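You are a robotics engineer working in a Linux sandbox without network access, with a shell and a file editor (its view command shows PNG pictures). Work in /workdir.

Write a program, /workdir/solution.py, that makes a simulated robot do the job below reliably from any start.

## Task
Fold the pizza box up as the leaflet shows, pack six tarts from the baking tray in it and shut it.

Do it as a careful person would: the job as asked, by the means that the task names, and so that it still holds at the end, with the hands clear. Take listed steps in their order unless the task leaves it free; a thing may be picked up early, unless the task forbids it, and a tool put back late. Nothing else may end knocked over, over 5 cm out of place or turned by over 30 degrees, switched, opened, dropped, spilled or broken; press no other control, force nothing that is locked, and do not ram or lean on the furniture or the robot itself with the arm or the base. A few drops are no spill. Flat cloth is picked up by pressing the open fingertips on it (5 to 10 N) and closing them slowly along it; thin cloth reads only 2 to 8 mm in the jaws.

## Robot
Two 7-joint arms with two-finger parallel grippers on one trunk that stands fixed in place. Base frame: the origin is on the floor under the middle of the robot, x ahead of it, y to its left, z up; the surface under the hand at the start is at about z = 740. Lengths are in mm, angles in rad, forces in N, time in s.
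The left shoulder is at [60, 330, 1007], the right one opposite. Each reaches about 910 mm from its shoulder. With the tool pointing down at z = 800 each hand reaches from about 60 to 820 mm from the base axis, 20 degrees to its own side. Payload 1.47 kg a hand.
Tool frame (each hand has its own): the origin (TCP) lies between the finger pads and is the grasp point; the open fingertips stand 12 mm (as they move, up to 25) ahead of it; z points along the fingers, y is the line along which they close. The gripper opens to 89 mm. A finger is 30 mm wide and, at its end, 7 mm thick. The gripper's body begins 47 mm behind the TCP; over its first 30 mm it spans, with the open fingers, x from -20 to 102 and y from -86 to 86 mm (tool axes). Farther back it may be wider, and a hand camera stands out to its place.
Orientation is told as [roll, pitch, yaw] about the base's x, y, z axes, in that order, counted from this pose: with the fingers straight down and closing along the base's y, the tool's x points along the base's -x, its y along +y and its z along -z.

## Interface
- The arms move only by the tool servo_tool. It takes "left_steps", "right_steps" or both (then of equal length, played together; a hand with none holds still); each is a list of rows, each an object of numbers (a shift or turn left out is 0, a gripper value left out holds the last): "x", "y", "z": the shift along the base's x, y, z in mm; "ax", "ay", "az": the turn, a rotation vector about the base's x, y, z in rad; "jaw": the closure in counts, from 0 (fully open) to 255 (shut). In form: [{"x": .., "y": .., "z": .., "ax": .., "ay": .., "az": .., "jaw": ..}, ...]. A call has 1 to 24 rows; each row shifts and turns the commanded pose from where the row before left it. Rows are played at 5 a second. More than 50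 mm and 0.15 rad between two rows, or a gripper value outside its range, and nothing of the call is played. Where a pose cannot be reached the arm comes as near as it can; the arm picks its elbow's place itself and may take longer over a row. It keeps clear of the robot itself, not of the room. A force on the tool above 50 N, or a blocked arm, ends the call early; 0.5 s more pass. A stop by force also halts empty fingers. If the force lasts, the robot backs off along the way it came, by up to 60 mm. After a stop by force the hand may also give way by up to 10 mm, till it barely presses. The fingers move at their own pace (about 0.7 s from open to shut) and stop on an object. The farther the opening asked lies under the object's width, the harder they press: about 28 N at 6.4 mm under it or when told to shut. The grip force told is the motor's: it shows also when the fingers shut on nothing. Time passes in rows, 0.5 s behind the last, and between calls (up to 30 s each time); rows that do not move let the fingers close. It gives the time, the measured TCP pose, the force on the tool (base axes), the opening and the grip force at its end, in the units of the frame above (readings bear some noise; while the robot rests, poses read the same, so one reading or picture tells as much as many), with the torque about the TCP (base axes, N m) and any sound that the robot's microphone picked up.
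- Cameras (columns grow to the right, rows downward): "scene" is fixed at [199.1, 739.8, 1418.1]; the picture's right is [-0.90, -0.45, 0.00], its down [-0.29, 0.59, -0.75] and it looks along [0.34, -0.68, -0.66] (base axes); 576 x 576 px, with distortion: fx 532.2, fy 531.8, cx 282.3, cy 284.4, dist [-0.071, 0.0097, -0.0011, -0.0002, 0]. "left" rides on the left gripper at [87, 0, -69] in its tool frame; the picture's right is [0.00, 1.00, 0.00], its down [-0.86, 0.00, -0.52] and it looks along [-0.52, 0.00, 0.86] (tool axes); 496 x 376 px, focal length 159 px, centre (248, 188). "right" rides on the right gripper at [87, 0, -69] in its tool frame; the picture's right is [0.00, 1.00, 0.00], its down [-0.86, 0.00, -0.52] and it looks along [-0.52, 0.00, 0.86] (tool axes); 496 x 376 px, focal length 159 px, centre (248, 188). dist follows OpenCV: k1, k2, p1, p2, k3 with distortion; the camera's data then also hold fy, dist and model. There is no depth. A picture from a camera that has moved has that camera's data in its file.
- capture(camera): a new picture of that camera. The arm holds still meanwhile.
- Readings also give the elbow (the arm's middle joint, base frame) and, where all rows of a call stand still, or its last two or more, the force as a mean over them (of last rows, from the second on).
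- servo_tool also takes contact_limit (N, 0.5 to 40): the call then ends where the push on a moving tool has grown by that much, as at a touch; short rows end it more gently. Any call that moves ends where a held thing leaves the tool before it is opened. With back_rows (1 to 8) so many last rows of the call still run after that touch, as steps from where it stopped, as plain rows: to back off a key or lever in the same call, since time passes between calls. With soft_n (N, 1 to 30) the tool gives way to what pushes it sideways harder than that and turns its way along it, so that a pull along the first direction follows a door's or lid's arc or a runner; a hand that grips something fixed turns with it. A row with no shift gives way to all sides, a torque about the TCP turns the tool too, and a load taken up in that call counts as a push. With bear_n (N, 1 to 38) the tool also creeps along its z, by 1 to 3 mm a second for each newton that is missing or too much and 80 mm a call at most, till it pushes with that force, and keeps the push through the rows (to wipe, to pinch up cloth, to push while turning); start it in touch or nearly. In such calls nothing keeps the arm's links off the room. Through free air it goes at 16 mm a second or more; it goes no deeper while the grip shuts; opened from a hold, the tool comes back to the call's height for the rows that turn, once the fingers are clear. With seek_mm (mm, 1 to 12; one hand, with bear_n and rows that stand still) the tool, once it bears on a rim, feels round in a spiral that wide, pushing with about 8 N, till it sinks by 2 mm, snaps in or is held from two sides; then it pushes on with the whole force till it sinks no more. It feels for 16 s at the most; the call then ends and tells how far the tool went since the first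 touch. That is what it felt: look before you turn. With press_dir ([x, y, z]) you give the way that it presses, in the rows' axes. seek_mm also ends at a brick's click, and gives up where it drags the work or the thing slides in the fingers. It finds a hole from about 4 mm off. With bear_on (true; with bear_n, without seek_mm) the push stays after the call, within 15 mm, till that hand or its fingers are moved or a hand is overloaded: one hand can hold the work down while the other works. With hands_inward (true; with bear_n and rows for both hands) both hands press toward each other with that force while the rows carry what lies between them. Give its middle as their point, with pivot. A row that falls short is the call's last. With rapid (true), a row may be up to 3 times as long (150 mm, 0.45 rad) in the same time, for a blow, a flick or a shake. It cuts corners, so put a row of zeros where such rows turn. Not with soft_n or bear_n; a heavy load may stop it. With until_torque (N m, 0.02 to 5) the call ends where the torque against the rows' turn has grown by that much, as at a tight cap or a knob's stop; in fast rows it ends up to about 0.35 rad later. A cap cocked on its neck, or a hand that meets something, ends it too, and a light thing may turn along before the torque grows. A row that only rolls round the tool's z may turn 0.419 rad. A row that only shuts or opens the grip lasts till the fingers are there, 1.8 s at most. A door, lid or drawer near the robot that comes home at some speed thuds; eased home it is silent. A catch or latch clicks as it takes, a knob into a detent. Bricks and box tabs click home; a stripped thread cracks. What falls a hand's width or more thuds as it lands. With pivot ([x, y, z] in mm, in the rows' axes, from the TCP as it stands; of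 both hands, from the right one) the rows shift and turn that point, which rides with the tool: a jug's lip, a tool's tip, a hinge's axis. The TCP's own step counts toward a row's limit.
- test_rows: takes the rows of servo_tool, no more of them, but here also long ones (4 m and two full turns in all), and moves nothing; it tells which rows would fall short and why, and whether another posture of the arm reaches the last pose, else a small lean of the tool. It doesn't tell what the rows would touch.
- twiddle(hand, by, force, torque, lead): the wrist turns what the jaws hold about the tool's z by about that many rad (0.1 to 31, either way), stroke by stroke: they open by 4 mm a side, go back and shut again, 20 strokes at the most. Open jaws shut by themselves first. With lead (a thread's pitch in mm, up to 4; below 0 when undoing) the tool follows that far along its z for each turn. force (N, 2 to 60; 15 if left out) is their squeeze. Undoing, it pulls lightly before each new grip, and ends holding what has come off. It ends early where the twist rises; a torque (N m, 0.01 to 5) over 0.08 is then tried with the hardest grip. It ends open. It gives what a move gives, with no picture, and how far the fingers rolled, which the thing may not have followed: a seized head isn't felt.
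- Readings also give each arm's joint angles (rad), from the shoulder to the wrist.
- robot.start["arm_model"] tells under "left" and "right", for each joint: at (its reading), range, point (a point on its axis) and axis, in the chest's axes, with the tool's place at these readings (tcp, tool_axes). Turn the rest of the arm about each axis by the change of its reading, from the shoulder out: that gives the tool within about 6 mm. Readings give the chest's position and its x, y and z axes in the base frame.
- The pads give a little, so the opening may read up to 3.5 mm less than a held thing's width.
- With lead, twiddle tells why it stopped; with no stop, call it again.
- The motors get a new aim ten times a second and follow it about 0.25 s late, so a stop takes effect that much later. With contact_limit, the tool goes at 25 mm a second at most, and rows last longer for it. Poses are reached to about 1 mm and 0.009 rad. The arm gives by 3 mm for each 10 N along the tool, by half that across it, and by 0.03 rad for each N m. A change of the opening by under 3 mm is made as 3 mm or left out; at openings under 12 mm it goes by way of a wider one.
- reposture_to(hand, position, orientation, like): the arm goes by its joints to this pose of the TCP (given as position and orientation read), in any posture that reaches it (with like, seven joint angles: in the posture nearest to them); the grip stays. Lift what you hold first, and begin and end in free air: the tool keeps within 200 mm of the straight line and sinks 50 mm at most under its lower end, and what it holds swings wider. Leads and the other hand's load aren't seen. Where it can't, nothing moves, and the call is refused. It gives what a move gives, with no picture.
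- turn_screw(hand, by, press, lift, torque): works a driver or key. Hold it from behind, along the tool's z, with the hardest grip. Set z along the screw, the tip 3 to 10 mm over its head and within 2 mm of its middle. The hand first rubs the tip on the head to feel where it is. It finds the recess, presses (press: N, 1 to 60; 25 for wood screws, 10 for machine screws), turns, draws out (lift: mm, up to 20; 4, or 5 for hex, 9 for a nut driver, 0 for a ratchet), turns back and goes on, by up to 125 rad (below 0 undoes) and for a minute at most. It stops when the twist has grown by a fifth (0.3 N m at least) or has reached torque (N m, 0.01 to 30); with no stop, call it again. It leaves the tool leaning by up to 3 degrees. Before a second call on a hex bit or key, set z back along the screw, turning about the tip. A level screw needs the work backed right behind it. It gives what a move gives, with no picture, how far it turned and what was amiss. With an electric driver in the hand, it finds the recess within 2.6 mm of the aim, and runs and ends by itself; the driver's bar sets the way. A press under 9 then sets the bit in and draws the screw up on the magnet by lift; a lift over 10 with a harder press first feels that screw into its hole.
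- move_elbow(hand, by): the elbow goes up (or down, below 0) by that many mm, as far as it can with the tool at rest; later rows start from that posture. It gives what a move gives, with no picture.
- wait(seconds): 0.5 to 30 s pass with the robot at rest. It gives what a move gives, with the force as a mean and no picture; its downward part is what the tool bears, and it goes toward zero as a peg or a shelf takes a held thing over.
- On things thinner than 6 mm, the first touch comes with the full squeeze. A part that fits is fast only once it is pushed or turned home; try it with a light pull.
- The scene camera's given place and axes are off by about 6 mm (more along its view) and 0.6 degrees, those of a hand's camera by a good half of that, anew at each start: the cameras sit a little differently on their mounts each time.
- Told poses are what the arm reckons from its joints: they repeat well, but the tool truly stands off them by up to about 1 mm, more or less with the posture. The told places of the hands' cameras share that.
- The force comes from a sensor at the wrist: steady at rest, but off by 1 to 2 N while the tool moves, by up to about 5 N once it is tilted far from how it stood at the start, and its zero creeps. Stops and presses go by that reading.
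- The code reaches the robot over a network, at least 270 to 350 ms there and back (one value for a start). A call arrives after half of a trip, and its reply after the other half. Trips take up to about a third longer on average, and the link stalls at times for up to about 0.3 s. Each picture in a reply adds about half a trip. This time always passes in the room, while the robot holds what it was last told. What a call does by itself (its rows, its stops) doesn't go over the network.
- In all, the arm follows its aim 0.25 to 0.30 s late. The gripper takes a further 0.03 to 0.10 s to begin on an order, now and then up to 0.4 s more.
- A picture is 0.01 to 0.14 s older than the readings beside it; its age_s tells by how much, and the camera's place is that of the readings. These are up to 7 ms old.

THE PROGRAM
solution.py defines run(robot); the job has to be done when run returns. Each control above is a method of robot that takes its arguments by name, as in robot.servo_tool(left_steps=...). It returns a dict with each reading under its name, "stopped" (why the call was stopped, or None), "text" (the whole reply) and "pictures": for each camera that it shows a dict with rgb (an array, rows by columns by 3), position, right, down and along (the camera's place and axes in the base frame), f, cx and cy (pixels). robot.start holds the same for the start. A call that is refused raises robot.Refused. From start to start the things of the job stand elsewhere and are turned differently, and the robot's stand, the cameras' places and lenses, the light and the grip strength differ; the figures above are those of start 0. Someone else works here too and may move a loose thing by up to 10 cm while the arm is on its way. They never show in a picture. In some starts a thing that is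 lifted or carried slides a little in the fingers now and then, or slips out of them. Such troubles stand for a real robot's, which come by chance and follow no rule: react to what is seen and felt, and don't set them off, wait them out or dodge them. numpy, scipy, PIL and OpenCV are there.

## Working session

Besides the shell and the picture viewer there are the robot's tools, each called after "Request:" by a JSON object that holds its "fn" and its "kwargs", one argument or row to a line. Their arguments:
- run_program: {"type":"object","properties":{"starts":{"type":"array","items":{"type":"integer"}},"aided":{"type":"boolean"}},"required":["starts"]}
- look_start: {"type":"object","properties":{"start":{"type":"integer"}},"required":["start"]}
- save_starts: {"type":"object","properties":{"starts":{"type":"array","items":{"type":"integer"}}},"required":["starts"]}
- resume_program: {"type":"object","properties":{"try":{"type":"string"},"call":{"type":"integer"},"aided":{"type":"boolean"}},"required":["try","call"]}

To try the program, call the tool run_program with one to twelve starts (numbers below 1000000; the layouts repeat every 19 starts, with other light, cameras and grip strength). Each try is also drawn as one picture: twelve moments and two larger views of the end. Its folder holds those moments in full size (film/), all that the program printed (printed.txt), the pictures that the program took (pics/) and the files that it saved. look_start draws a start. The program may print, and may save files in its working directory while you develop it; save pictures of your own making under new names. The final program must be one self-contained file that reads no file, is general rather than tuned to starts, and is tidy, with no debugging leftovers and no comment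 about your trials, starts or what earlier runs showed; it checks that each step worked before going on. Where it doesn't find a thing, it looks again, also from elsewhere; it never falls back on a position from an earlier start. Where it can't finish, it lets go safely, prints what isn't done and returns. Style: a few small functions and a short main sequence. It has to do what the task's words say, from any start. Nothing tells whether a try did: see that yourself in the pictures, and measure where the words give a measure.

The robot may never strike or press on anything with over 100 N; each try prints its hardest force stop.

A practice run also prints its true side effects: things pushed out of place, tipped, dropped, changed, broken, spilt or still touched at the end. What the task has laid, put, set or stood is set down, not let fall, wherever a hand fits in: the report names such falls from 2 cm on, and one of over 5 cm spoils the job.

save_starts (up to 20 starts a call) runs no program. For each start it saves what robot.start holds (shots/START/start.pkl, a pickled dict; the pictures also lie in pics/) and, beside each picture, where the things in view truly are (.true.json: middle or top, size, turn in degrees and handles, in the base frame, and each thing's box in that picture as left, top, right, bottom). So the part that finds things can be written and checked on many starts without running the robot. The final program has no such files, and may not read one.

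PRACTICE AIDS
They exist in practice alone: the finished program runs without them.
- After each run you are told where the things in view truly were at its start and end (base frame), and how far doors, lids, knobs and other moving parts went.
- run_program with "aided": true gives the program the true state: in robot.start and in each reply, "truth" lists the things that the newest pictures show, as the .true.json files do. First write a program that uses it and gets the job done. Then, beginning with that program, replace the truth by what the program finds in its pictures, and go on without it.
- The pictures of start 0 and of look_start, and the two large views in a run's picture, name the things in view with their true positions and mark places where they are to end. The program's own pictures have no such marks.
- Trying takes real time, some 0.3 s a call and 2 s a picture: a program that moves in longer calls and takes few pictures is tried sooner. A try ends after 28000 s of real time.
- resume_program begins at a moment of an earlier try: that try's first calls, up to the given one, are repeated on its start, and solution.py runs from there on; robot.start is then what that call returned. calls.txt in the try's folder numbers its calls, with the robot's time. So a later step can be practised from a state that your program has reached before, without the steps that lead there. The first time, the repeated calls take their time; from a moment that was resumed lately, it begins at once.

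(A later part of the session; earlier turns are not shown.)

View /workdir/tmp/scenes1.png

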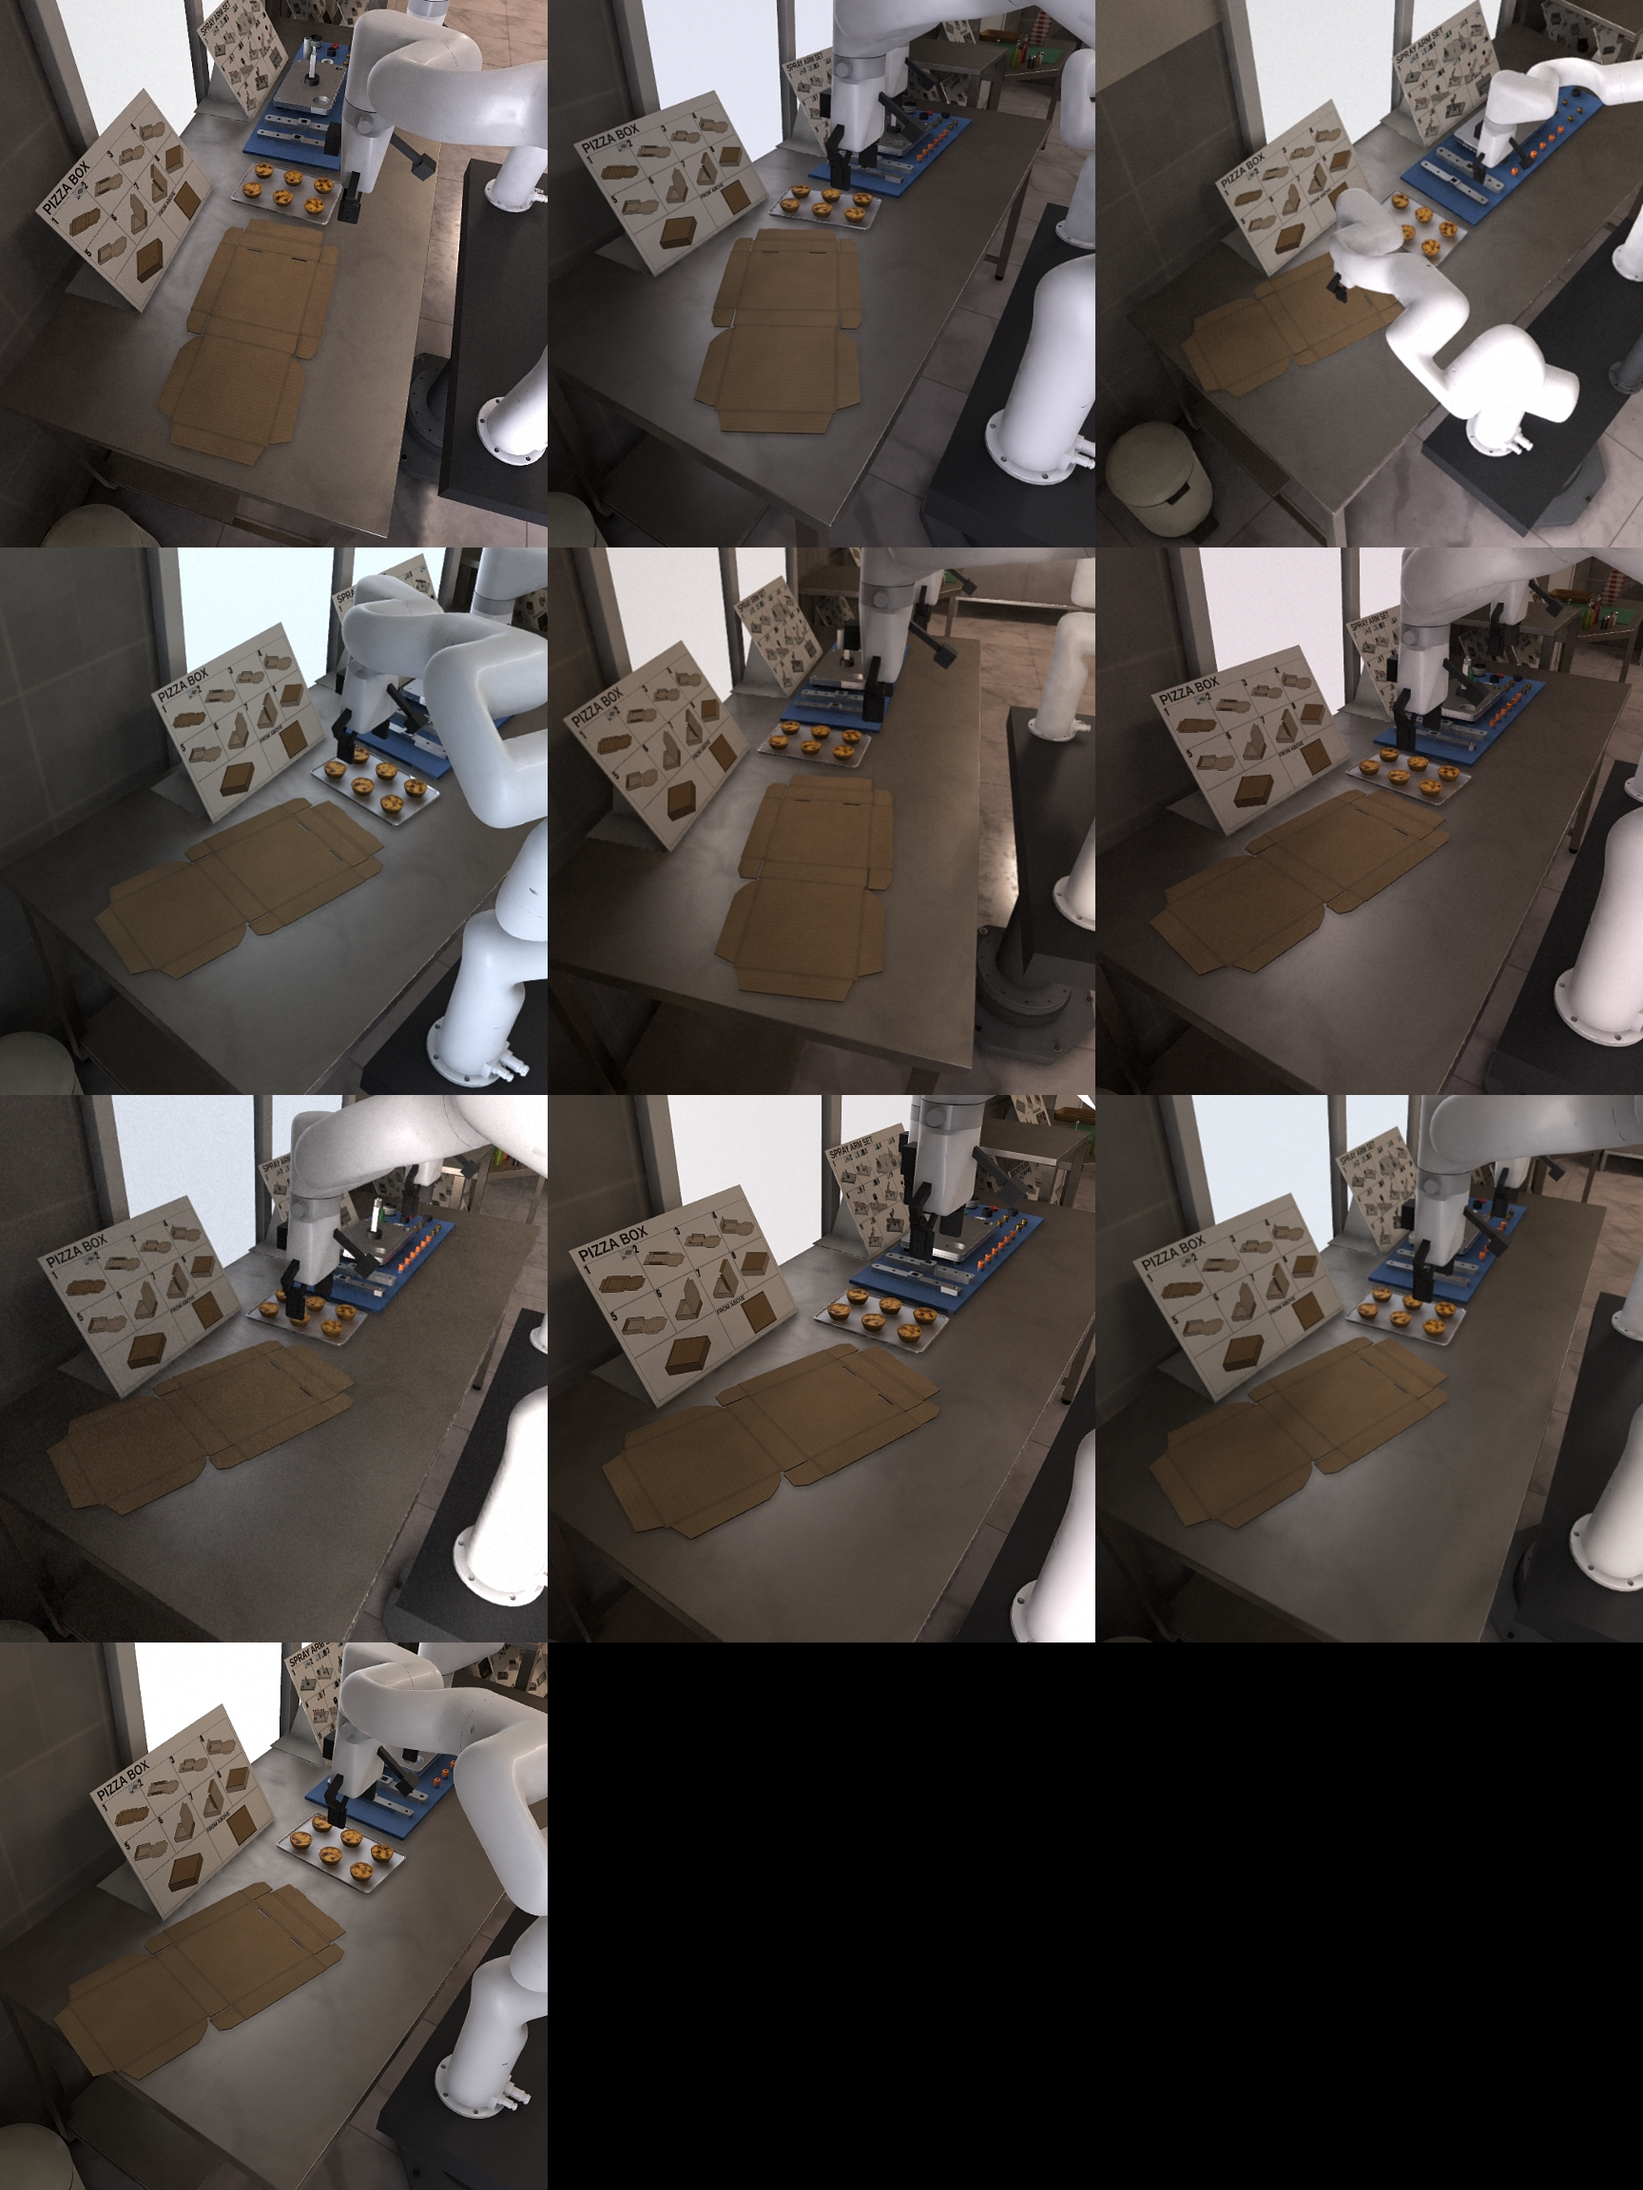

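```bash
cd /workdir; cat > geo.py <<'E'
import numpy as np, cv2, json, pickle
def cam_axes(p): return np.array([p['right'],p['down'],p['along']],float)
def K(p): return np.array([[p['f'],0,p['cx']],[0,p.get('fy',p['f']),p['cy']],[0,0,1.]])
def project(p,P):
    P=np.asarray(P,float).reshape(-1,3); Q=(P-np.array(p['position']))@cam_axes(p).T
    x=Q[:,:2]/Q[:,2:3]
    if p.get('dist') is not None:
        k1,k2,p1,p2,k3=p['dist']; r2=(x**2).sum(1); a,b=x[:,0],x[:,1]
        s=1+k1*r2+k2*r2**2+k3*r2**3
        x=np.c_[a*s+2*p1*a*b+p2*(r2+2*a*a), b*s+p1*(r2+2*b*b)+2*p2*a*b]
    return x*[p['f'],p.get('fy',p['f'])]+[p['cx'],p['cy']]
def ray(p,uv):
    uv=np.asarray(uv,float).reshape(-1,1,2)
    x=cv2.undistortPoints(uv,K(p),np.array(p.get('dist',[0]*5),float)).reshape(-1,2)
    return np.c_[x,np.ones(len(x))]@cam_axes(p)
def onz(p,uv,z):
    d=ray(p,uv); o=np.array(p['position']); return o+d*((z-o[2])/d[:,2:3])
def load(path):
    p=json.load(open(path.replace('.png','.json'))); p['rgb']=cv2.imread(path)[:,:,::-1].copy(); return p
def rectify(p,O,U,V,nu,nv):
    u,v=np.meshgrid(np.arange(nu),np.arange(nv))
    P=np.array(O)+u[...,None]*np.array(U)+v[...,None]*np.array(V)
    m=project(p,P).reshape(nv,nu,2).astype('f4')
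    return cv2.remap(np.ascontiguousarray(p['rgb']),m[...,0],m[...,1],cv2.INTER_CUBIC)
E
python3 -c "
from geo import *
np.set_printoptions(precision=1,suppress=True)
p=load('shots/0/pics/000_scene.png')
print(onz(p,[[70,351],[231,219]],741))
p=load('shots/2/pics/000_scene.png')
a=onz(p,[[315,176],[512,293]],741);print(a)
n=np.cross(a[1]-a[0],[0,0,1]); e=(a[1]-a[0])/np.linalg.norm(a[1]-a[0])
d=ray(p,[[375,35]])[0];o=np.array(p['position']);t=((a[0]-o)@e)/(d@e);print(o+t*d)
top=o+t*d
U=(a[1]-a[0])/1200;V=(a[0]-top)/900
cv2.imwrite('tmp/leaf.png',rectify(p,top,U,V,1200,900)[:,:,::-1])
"
```

```text
[[ 794.2  360.9  741. ]
 [ 750.8 -107.5  741. ]]
[[ 805.5  309.9  741. ]
 [ 787.2 -146.3  741. ]]
[971.2 303.3 986.5]
```

View /workdir/tmp/leaf.png

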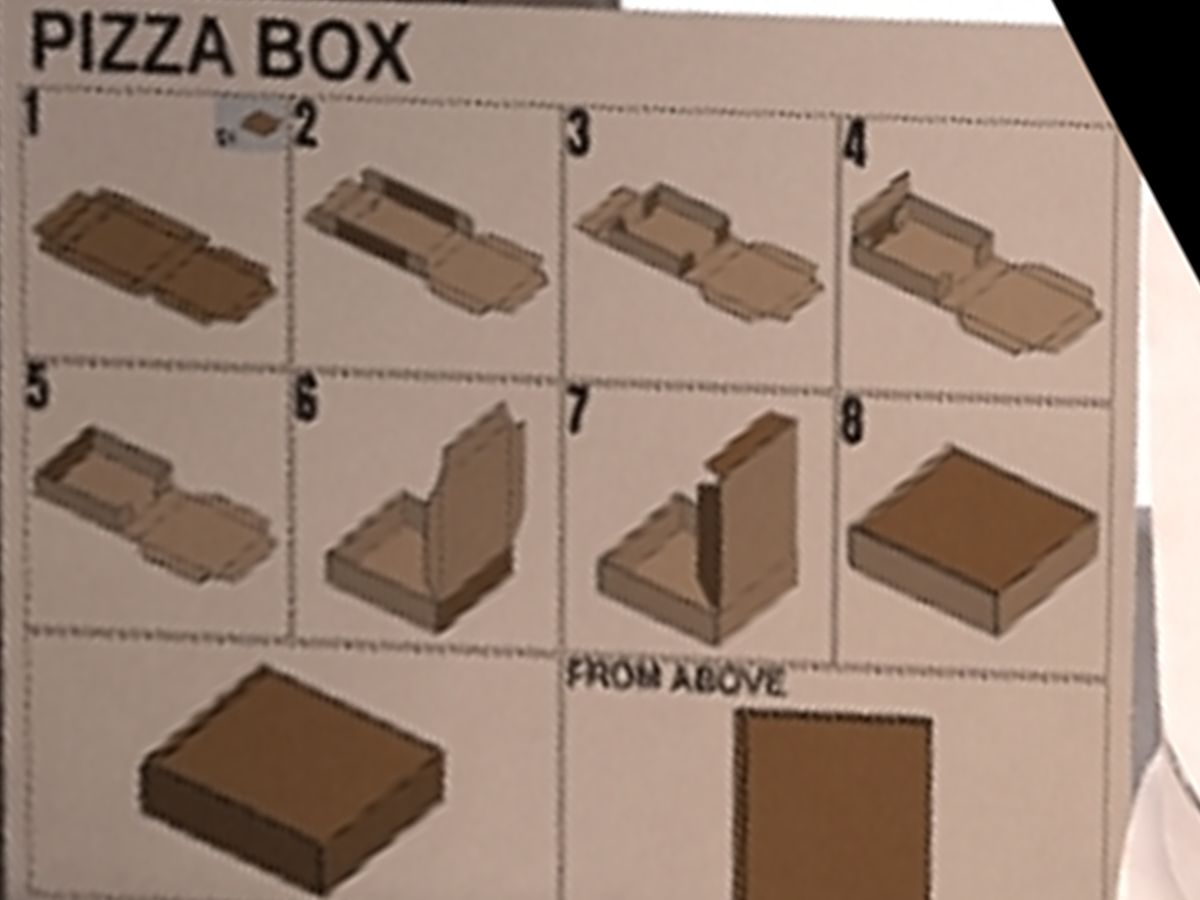

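```bash
cd /workdir; mkdir -p exp; cat > lib0.py <<'E'
import numpy as np, cv2, time
from scipy.spatial.transform import Rotation as Rot
np.set_printoptions(precision=1,suppress=True,linewidth=200)
R0=np.diag([-1.,1,-1])
def rpy(r=0,p=0,y=0): return Rot.from_euler('xyz',[r,p,y],degrees=True).as_matrix()@R0
class B:
    def __init__(s,robot): s.r=robot; s.last=robot.start; s.n=0
    def pos(s,h): return np.array(s.last[h+'_position'],float)
    def rot(s,h): return Rot.from_euler('xyz',s.last[h+'_orientation']).as_matrix()@R0
    def force(s,h): return np.array(s.last[h+'_wrist_force'],float)
    def call(s,name,**kw):
        r=getattr(s.r,name)(**kw); s.n+=1
        if 'left_position' in r: s.last={**s.last,**r}
        return r
    def rows(s,h,path,step=40,astep=0.12,n=None):
        p,R=s.pos(h),s.rot(h); out=[]
        for w in path:
            q=p if w[0] is None else np.array(w[0],float); Q=R if w[1] is None else w[1]
            rv=Rot.from_matrix(Q@R.T).as_rotvec()
            k=n or max(1,int(np.ceil(max(np.linalg.norm(q-p)/step,np.linalg.norm(rv)/astep))))
            for i in range(k):
                row=dict(zip(['x','y','z','ax','ay','az'],[float(v) for v in np.r_[(q-p)/k,rv/k]]))
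                if len(w)>2 and w[2] is not None: row['jaw']=w[2]
                out.append(row)
            p,R=q,Q
        return out
    def go(s,left=None,right=None,step=40,astep=0.12,n=None,show=True,**kw):
        rows={h+'_steps':s.rows(h,p,step,astep,n) for h,p in (('left',left),('right',right)) if p}
        m=max(len(v) for v in rows.values())
        for v in rows.values(): v+= [{'x':0.}]*(m-len(v))
        for i in range(0,m,24):
            r=s.call('servo_tool',**{k:v[i:i+24] for k,v in rows.items()},**kw)
            if r['stopped']: break
        if show:
            for h,p in (('left',left),('right',right)):
                if p: print(s.n,'t',r['t'],h,s.pos(h),np.degrees(s.last[h+'_orientation']),'F',s.force(h),'w',r[h+'_width'],r['stopped'] or '', r.get('sound',''))
        return r
    def cap(s,c):
        r=s.call('capture',camera=c); s.cap_reply=r
        return r['pictures'][c]
E
cat > exp/e1.py <<'E'
def run(robot):
    b=B(robot)
    r=b.go(left=[([600,240,900],rpy(0,30,0),0)])
    print(r['text']); print(r.keys())
    p=b.cap('left'); print(b.cap_reply['text']); print(b.cap_reply.keys())
    for y in (20,130,250,380,470):
        b.go(left=[([560,y,830],rpy(0,30,0))])
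        b.cap('left')
    b.go(left=[([560,130,950],rpy(0,0,0))])
    for y in (260,130,0):
        b.go(left=[([780,y,950],rpy(0,-25,0))])
        b.cap('left')
    b.go(left=[([450,200,950],rpy(0,0,0))])
    b.go(right=[([450,0,950],rpy(0,-40,90))])
    b.cap('right')
    b.go(left=[(None,None,255)])
    b.cap('right')
    b.go(left=[(None,rpy(0,0,-90),255)])
    b.cap('right')
    b.go(left=[(None,None,0)])
    b.cap('right')
    b.cap('scene')
E
cat lib0.py exp/e1.py > solution.py
```

```text
(no output)
```

Request:
{"fn": "run_program", "kwargs": {
  "starts": [0],
  "aided": true
}}

```text
start 0: the program ran to its end; ended at 44 s after 29 calls; force stops 0; side effects: none; picture: runs/002_start0/film.png
truly, at the start (base frame, mm): pizza box middle [590.0, 131.0, 741.0], turned 0.0 degrees; tart middle [659.0, -205.0, 754.0], turned 14.0 degrees; pizza box inside top [590.0, 132.0, 743.0], turned 0.0 degrees; tart middle [661.0, -122.0, 754.0], turned -43.0 degrees; tart middle [493.0, -118.0, 754.0], turned 89.0 degrees; tart middle [577.0, -120.0, 754.0], turned -157.0 degrees; tart middle [491.0, -201.0, 754.0], turned 146.0 degrees; tart middle [575.0, -203.0, 754.0], turned -100.0 degrees; pizza box left side middle [471.0, 130.0, 741.0], turned to 0.0 degrees (shut 90.0, open 0.0); baking tray middle [576.0, -162.0, 744.0], turned 89.0 degrees; pizza box left front ear middle [472.0, 3.0, 741.0], turned to -0.0 degrees (shut 90.0, open 0.0); pizza box left back ear middle [471.0, 254.0, 741.0], turned to 0.0 degrees (shut 90.0, open 0.0); rinse arm middle [655.0, -360.0, 762.0], turned 0.0 degrees; wash nozzle middle [545.0, -515.0, 764.0], turned -90.0 degrees; wash arm middle [655.0, -435.0, 764.0], turned 0.0 degrees; pizza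 box front wall middle [591.0, 6.0, 741.0], turned to -0.0 degrees (shut 90.0, open 0.0)
truly, at the end (base frame, mm): pizza box middle [590.0, 131.0, 741.0], turned 0.0 degrees; pizza box inside top [590.0, 132.0, 743.0], turned 0.0 degrees; tart middle [661.0, -122.0, 754.0], turned -43.0 degrees; tart middle [493.0, -118.0, 754.0], turned 89.0 degrees; tart middle [577.0, -120.0, 754.0], turned -157.0 degrees; tart middle [491.0, -201.0, 754.0], turned 146.0 degrees; pizza box left back ear middle [471.0, 254.0, 741.0], turned to 0.0 degrees (shut 90.0, open 0.0); pizza box left side middle [471.0, 130.0, 741.0], turned to 0.0 degrees (shut 90.0, open 0.0); pizza box left front ear middle [472.0, 3.0, 741.0], turned to -0.0 degrees (shut 90.0, open 0.0); pizza box back wall middle [590.0, 255.0, 741.0], turned to -0.0 degrees (shut 90.0, open 0.0); pizza box inner wall middle [591.0, -45.0, 741.0], turned to 0.0 degrees (shut 90.0, open 0.0); pizza box wall top middle [591.0, -20.0, 741.0], turned to 0.0 degrees (shut 90.0, open 0.0); pizza box front wall middle [591.0, 6.0, 741.0], turned to -0.0 degrees (shut 90.0, open 0.0); pizza box left lid wing middle [480.0, 376.0, 741.0], turned to 0.0 degrees (shut 90.0, open 0.0); baking tray middle [576.0, -162.0, 744.0], turned 89.0 degrees; pizza box lid middle [589.0, 374.0, 741.0], turned to 0.0 degrees (shut 90.0, open 0.0)
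truly, parts that move: pizza box left side turns from 90 (shut) to 0 (open) degrees: 0 at the start, 0 to 0 on the way, 0 at the end; pizza box left front ear turns from 90 (shut) to 0 (open) degrees: -0 at the start, -0 to -0 on the way, -0 at the end; pizza box left back ear turns from 90 (shut) to 0 (open) degrees: 0 at the start, 0 to 0 on the way, 0 at the end; pizza box front wall turns from 90 (shut) to 0 (open) degrees: -0 at the start, -0 to -0 on the way, -0 at the end; pizza box back wall turns from 90 (shut) to 0 (open) degrees: -0 at the start, -0 to -0 on the way, -0 at the end; pizza box right back ear turns from 90 (shut) to 0 (open) degrees: 0 at the start, 0 to 0 on the way, 0 at the end; pizza box lid turns from 90 (shut) to 0 (open) degrees: 0 at the start, 0 to 0 on the way, 0 at the end; pizza box right side turns from 90 (shut) to 0 (open) degrees: 0 at the start, 0 to 0 on the way, 0 at the end
1 t 2.3 left [600.  240.1 899.8] [-0.4 30.2 -0.1] F [0.  0.1 0.1] w 88.7  
t: 2.3
left_position: [600.0, 240.1, 899.8]
left_orientation: [-0.007, 0.527, -0.002]
left_wrist_force: [0.0, 0.1, 0.1]
left_wrist_torque: [0.0, -0.01, 0.01]
left_width: 88.7
left_gripper_force: 0.1
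left_joint angles: [0.213, 0.845, -0.157, 0.988, 0.168, 1.841, -3.061]
left_elbow: [309.0, 284.1, 1163.1]
right_position: [427.9, -294.8, 999.8]
right_orientation: [0.0, -0.002, 0.002]
right_wrist_force: [-0.2, -0.2, -0.1]
right_wrist_torque: [0.04, -0.03, 0.0]
right_width: 88.7
right_gripper_force: 0.1
right_joint angles: [1.211, -0.646, -0.901, 2.276, -0.506, 1.333, -2.592]
right_elbow: [45.9, -485.1, 1261.1]
left joints allow a turn about the tool's z of: [0.0, -6.283]
chest position: [-0.0, 0.2, 1007.0]
chest axes: [[1.0, 0.0001, 0.0], [-0.0001, 1.0, -0.0001], [0.0, 0.0001, 1.0]]
dict_keys(['stopped', 'text', 't', 'left_position', 'left_orientation', 'left_wrist_force', 'left_wrist_torque', 'left_width', 'left_gripper_force', 'left_joint angles', 'left_elbow', 'right_position', 'right_orientation', 'right_wrist_force', 'right_wrist_torque', 'right_width', 'right_gripper_force', 'right_joint angles', 'right_elbow', "left joints allow a turn about the tool's z of", 'chest position', 'chest axes', 'truth', 'pictures'])
taken
dict_keys(['stopped', 'text', 'taken', 'truth', 'pictures'])
3 t 4.8 left [559.5  19.7 830.1] [ 0.5 30.1  0.3] F [-0.1  0.1  0.2] w 88.7  
5 t 6.8 left [560.6 129.9 830.5] [-0.2 29.8 -0.2] F [-0.1  0.3 -0.1] w 88.7  
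7 t 9.6 left [560.4 249.3 829.8] [-0.1 29.9 -0.2] F [-0.3  0.2 -0.4] w 88.7  
9 t 11.8 left [559.6 380.8 830.3] [ 0.1 29.9  0. ] F [ 0.1  0.7 -0.2] w 88.7  
11 t 13.8 left [559.7 469.8 829.8] [ 0.  29.9  0. ] F [-0.1  0.4  0.1] w 88.7  
13 t 17.1 left [560.2 130.4 950.5] [0.2 0.2 0.4] F [0.2 0.9 0.2] w 88.7  
14 t 19.5 left [779.6 259.2 949.1] [ -0.3 -24.8  -0.3] F [ 0.2  0.  -0.1] w 88.7  
16 t 22.4 left [779.9 130.2 950.7] [ -0.3 -25.3   0.1] F [ 0.2  0.  -0.2] w 88.7  
18 t 25.2 left [781.    1.4 951.1] [  0.2 -25.1  -0.2] F [0.2 0.2 0.2] w 88.7  
20 t 29.4 left [448.6 199.6 948.3] [0.3 0.1 0.2] F [0.3 0.2 0.2] w 88.7  
21 t 33.6 right [446.2 -44.6 958.4] [  5.2 -34.5  73.2] F [-0.2 -0.3  0.5] w 88.7  
23 t 35.7 left [448.7 199.6 948.4] [0.3 0.1 0.2] F [0.1 0.3 0.1] w 0.0  
25 t 40.4 left [447.3 199.7 949.5] [  0.1   0.4 -73.7] F [0.4 0.2 0. ] w 0.0  
27 t 43.3 left [447.9 198.8 948.5] [  0.1   0.4 -73.8] F [0.3 0.4 0.2] w 88.7
```

```bash
cd /workdir; ls runs/002_start0 runs/002_start0/*/; cat runs/002_start0/calls.txt | head -40
```

```text
runs/002_start0:
calls.txt
film
film.png
pics
printed.txt
solution.py

runs/002_start0/film/:
00_0s.png
01_5s.png
02_12s.png
03_12s.png
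04_17s.png
05_22s.png
06_29s.png
07_36s.png
08_41s.png
09_41s.png
10_44s.png
11_44s.png

runs/002_start0/pics/:
000_left.json
000_left.png
000_right.json
000_right.png
000_scene.json
000_scene.png
002_left.json
002_left.png
004_left.json
004_left.png
007_left.json
007_left.png
009_left.json
009_left.png
012_left.json
012_left.png
014_left.json
014_left.png
018_left.json
018_left.png
021_left.json
021_left.png
023_left.json
023_left.png
027_right.json
027_right.png
030_right.json
030_right.png
032_right.json
032_right.png
035_right.json
035_right.png
036_scene.json
036_scene.png
1 2.3 s servo_tool
2 2.6 s capture
3 4.8 s servo_tool
4 5.0 s capture
5 6.8 s servo_tool
6 7.0 s capture
7 9.6 s servo_tool
8 9.9 s capture
9 11.8 s servo_tool
10 12.1 s capture
11 13.8 s servo_tool
12 14.1 s capture
13 17.1 s servo_tool
14 19.5 s servo_tool
15 19.8 s capture
16 22.4 s servo_tool
17 22.6 s capture
18 25.2 s servo_tool
19 25.5 s capture
20 29.4 s servo_tool
21 33.6 s servo_tool
22 33.9 s capture
23 35.7 s servo_tool
24 36.0 s capture
25 40.4 s servo_tool
26 40.7 s capture
27 43.3 s servo_tool
28 43.6 s capture
29 44.0 s capture
```

View /workdir/runs/002_start0/film.png

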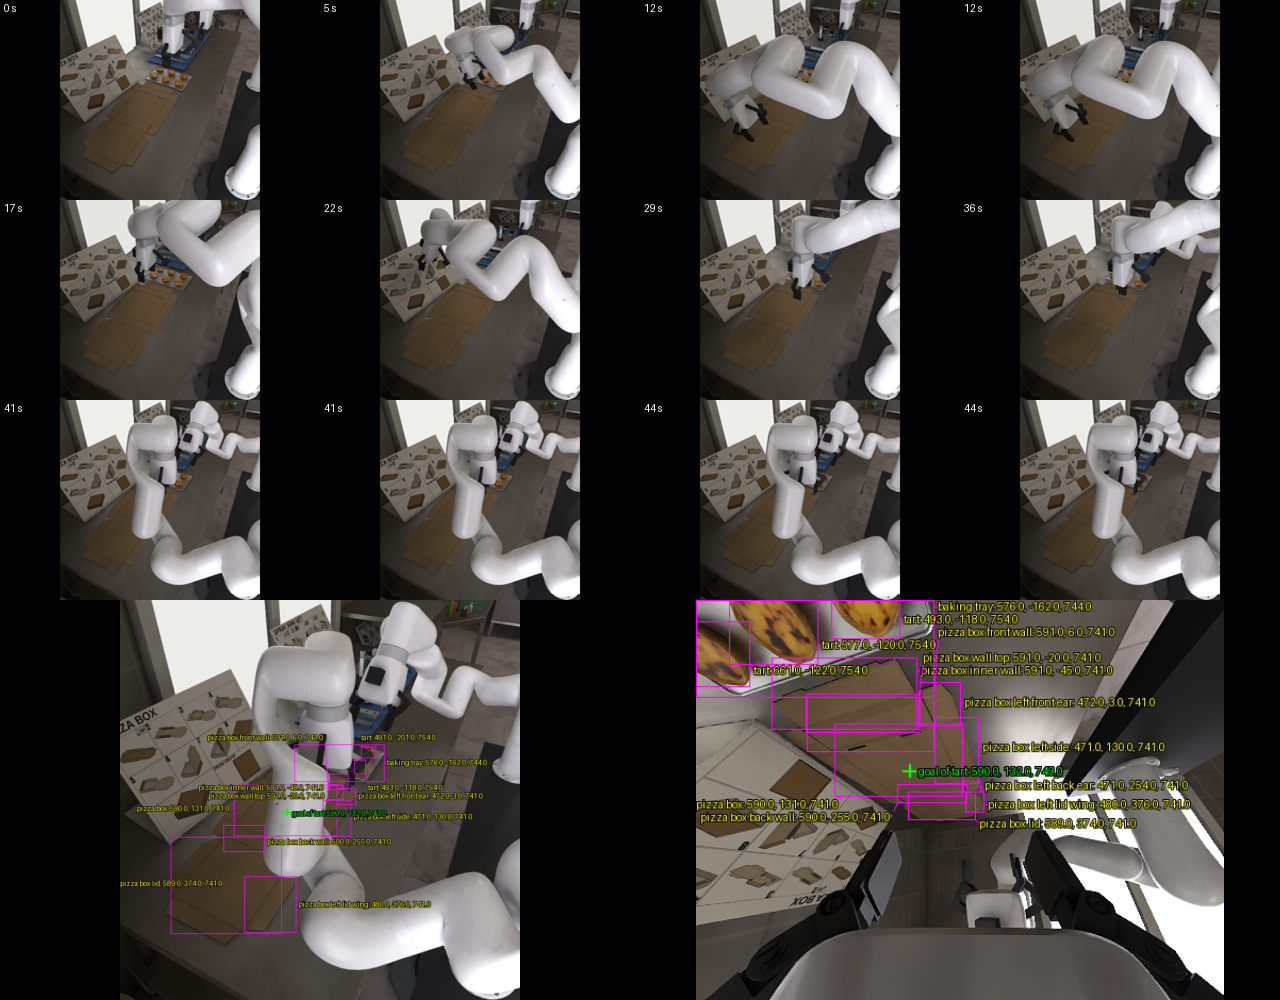

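```bash
cd /workdir; python3 -c "
from geo import *
D='runs/002_start0/pics/'
ims=[cv2.resize(cv2.imread(D+f'{n:03d}_left.png'),None,fx=1.6,fy=1.6,interpolation=cv2.INTER_CUBIC)[::-1,::-1] for n in (18,21,23,2)]
cv2.imwrite('tmp/a.png',np.vstack([np.hstack(ims[:2]),np.hstack(ims[2:])]))
# mosaic in box frame: x right, y up; 2.5 px/mm
s=2.5
out=np.zeros((int(640*s),int(330*s),3),'u1')
ys=[20,130,250,380,470]
v=np.arange(out.shape[0]); Y=131+410-v/s
for n,y in zip((4,7,9,12,14),ys):
    p=load(D+f'{n:03d}_left.png')
    im=rectify(p,[590-165,131+410,743],[1/s,0,0],[0,-1/s,0],out.shape[1],out.shape[0])
    m=np.abs(Y[:,None]-np.array(ys)).argmin(1)==ys.index(y)
    out[m]=im[m]
cv2.imwrite('tmp/b.png',out[:,:,::-1])
"
```

```text
(no output)
```

View /workdir/tmp/a.png

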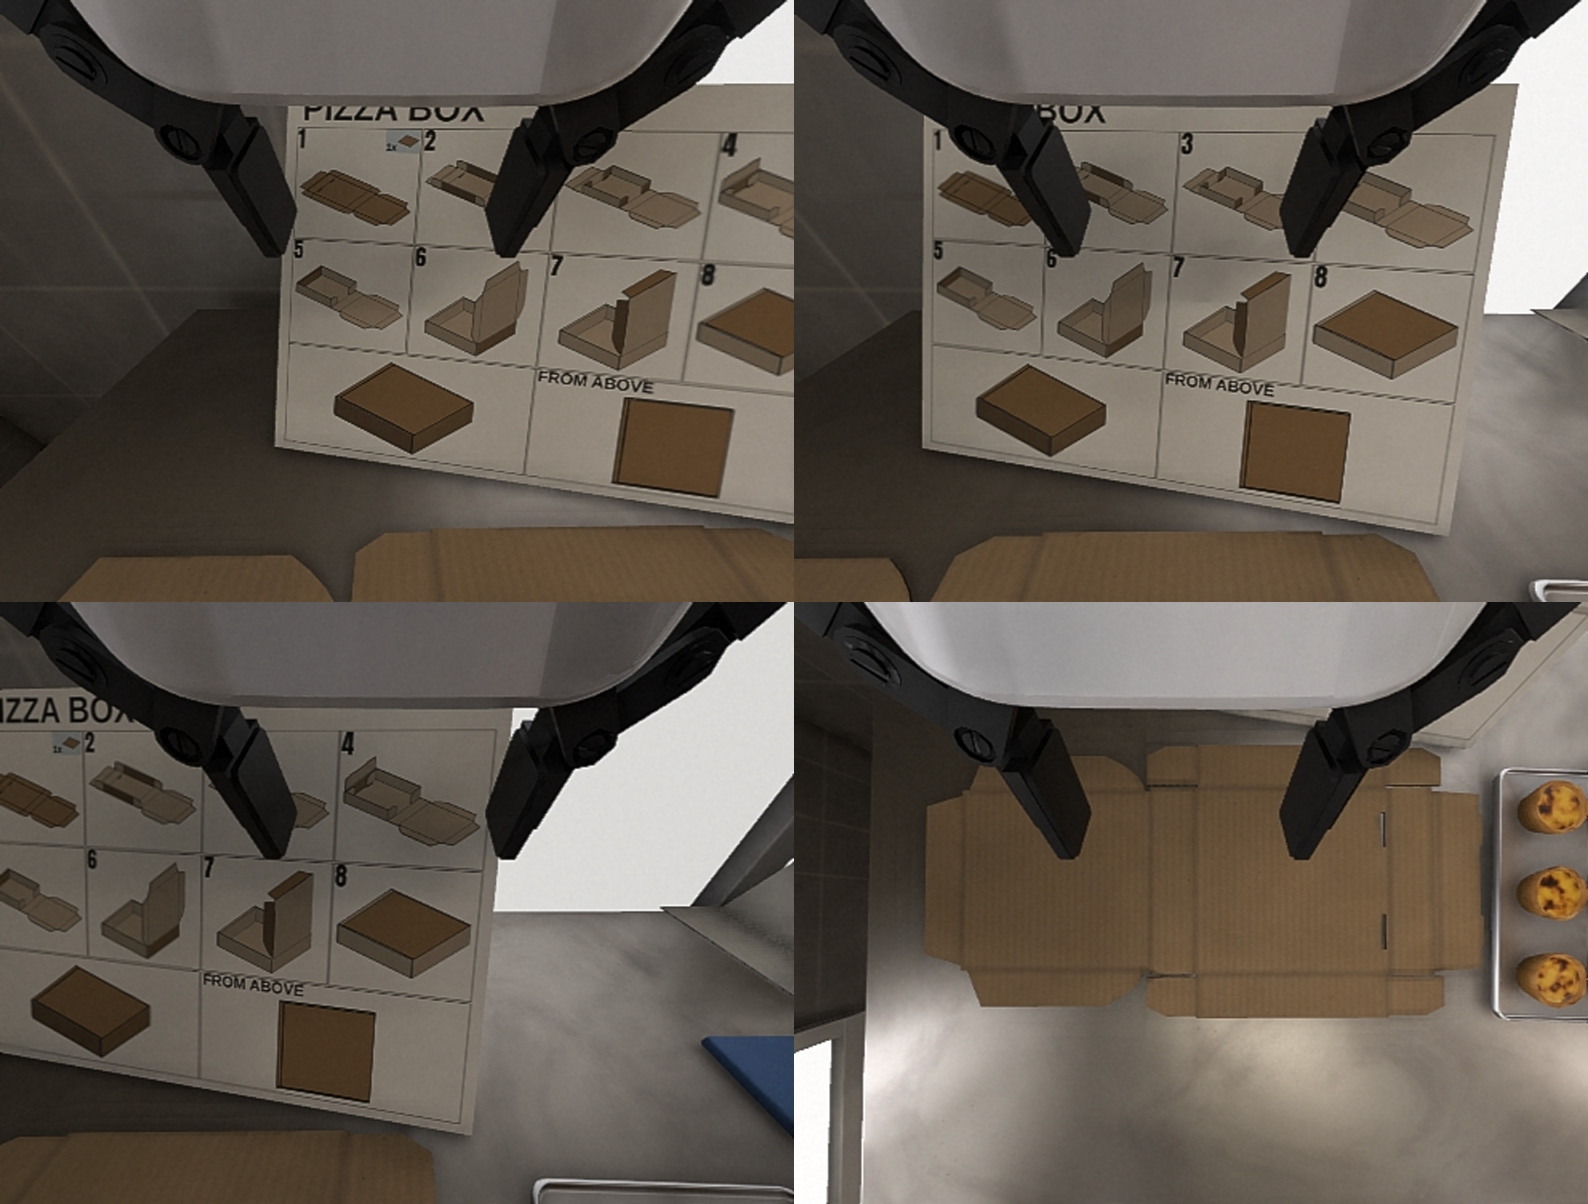

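View /workdir/tmp/b.png

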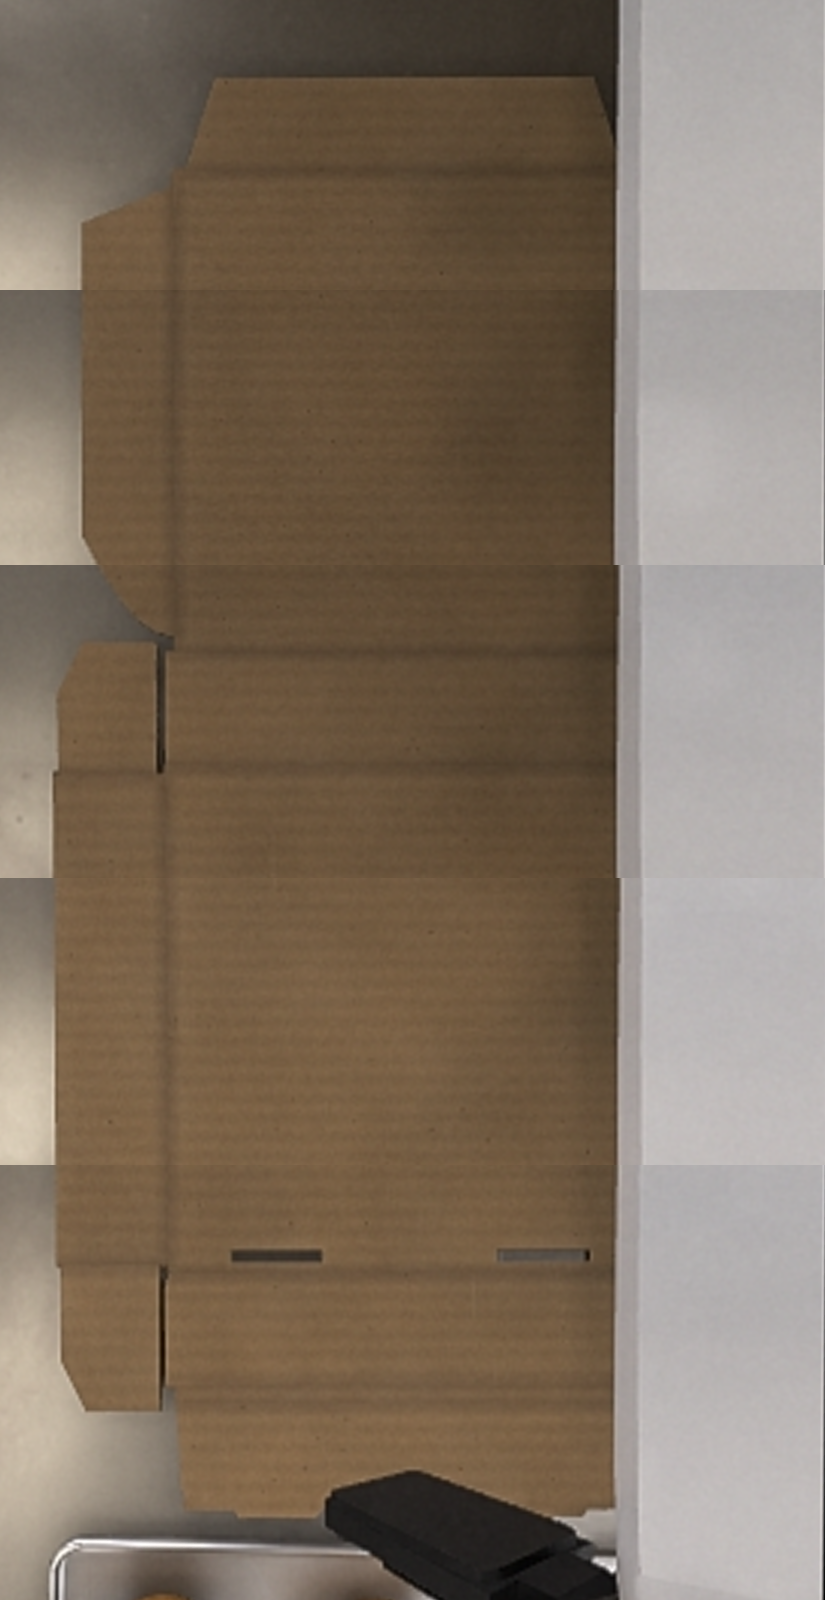

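```bash
cd /workdir; python3 -c "
from geo import *
D='runs/002_start0/pics/'
def cr(n,x0,y0,x1,y1):
    im=cv2.imread(D+f'{n:03d}_left.png')[::-1,::-1]
    im=im[int(y0/1.6):int(y1/1.6),int(x0/1.6):int(x1/1.6)]
    return cv2.resize(cv2.convertScaleAbs(im,alpha=1.8),(520,400),interpolation=cv2.INTER_CUBIC)
ims=[cr(18,410,130,560,245),cr(18,560,130,720,250),cr(23,330,130,500,260),cr(18,280,235,420,345),cr(18,405,250,550,362),cr(18,545,255,700,375),cr(21,510,270,680,400),cr(18,320,350,490,470),cr(18,590,385,750,505)]
cv2.imwrite('tmp/a.png',np.vstack([np.hstack(ims[i:i+3]) for i in (0,3,6)]))
ims=[cv2.resize(cv2.imread(D+f'{n:03d}_right.png'),None,fx=1.6,fy=1.6,interpolation=cv2.INTER_CUBIC)[::-1,::-1] for n in (27,30,32,35)]
cv2.imwrite('tmp/b.png',np.vstack([np.hstack(ims[:2]),np.hstack(ims[2:])]))
"
```

```text
(no output)
```

View /workdir/tmp/a.png

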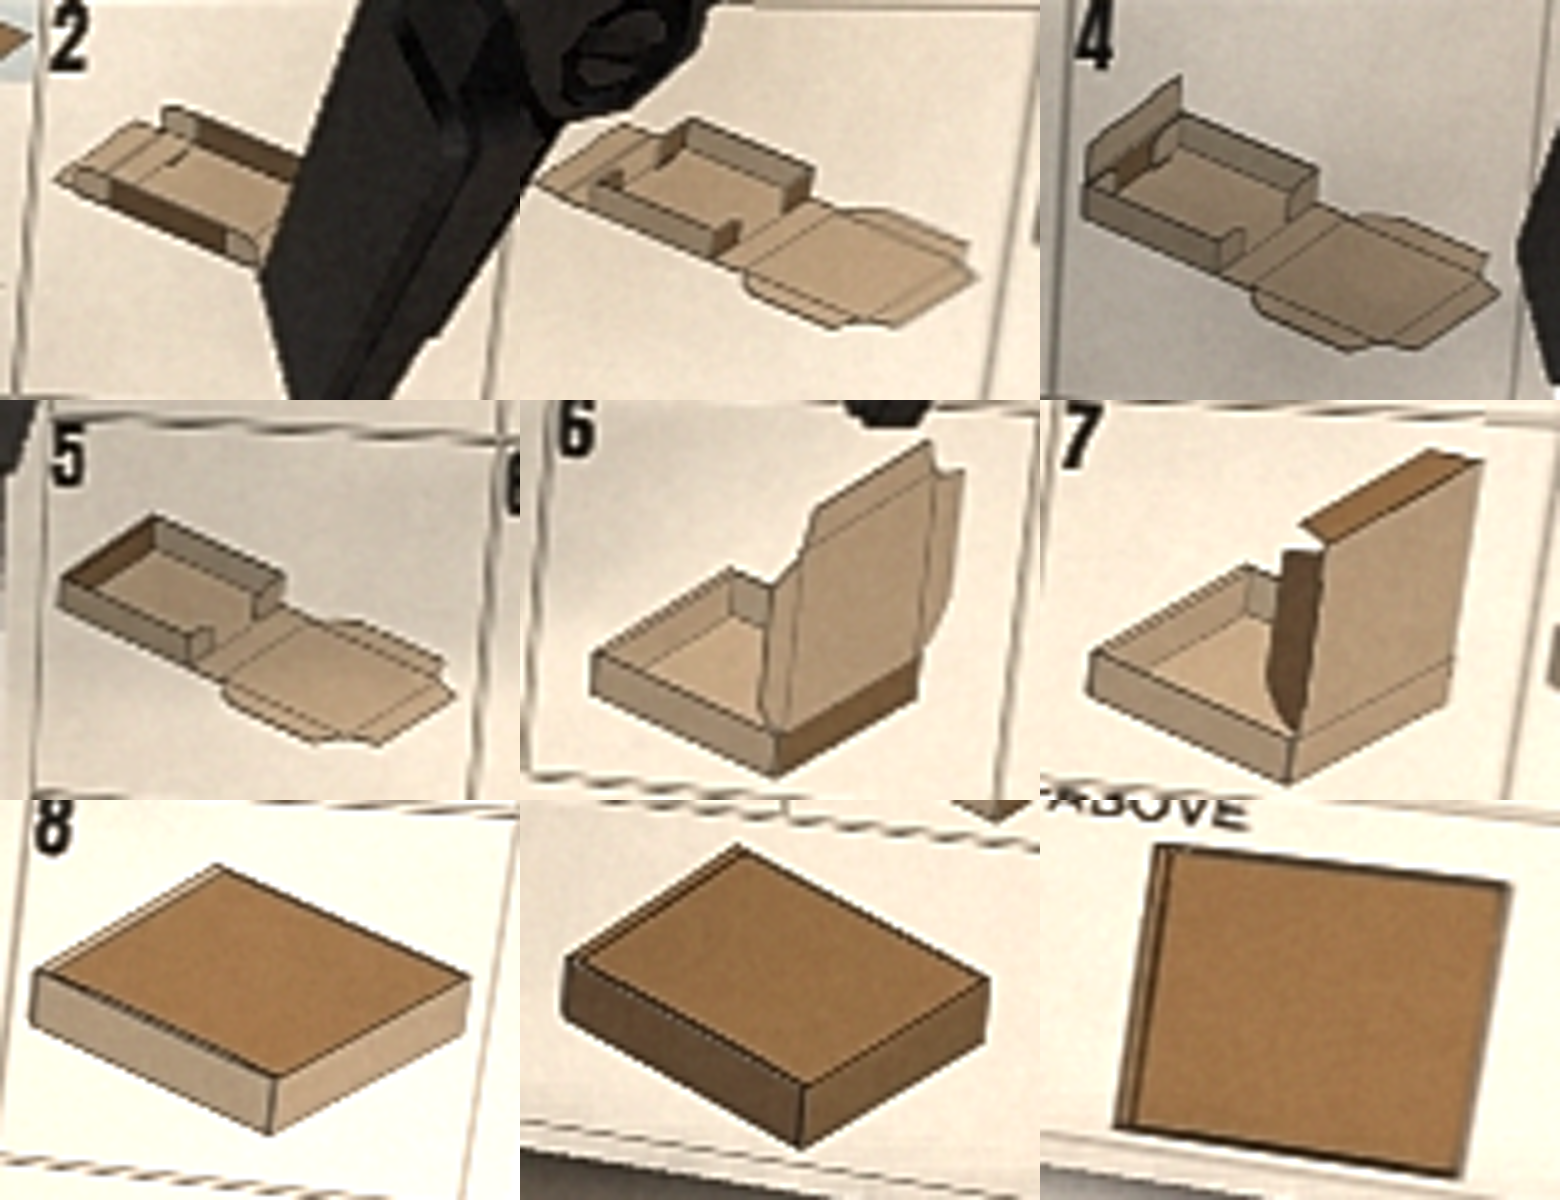

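```bash
cd /workdir; cat >> lib0.py <<'E'
def tru(r):
    return {t['name'].replace('pizza box ','').replace('pizza box','box'):t for t in r.get('truth',[]) if 'pizza' in t['name']}
def angs(r):
    T=tru(r); s=''
    if 'box' in T: s+='box %s yaw %s tilt %s |'%(T['box']['centre'],T['box']['yaw'],T['box']['tilt'])
    return s+' '.join('%s=%s;'%(k,t['now']) for k,t in sorted(T.items()) if 'now' in t)
E
cat > exp/e2.py <<'E'
def run(robot):
    b=B(robot)
    r=b.go(left=[([400,200,900],rpy(0,0,0),255)],right=[([560,-100,950],rpy(35,0,0),255)])
    print(r['pictures'].keys(), angs(r), type(r['truth']))
    r=b.go(right=[([630,110,785],None)])
    r=b.go(right=[([630,110,750],None)],step=3,contact_limit=8)
    print(r['text'])
    r=b.go(left=[([430,180,775],None)])
    r=b.go(left=[([430,180,755],None)],step=2,contact_limit=3)
    print(r['text'])
    r=b.go(left=[(None,None)],n=3)
    print(r['text'])
    b.cap('left'); print(angs(b.cap_reply))
    b.cap('scene'); print(angs(b.cap_reply))
    b.cap('right'); print(angs(b.cap_reply))
E
cat lib0.py exp/e2.py > solution.py
```

```text
(no output)
```

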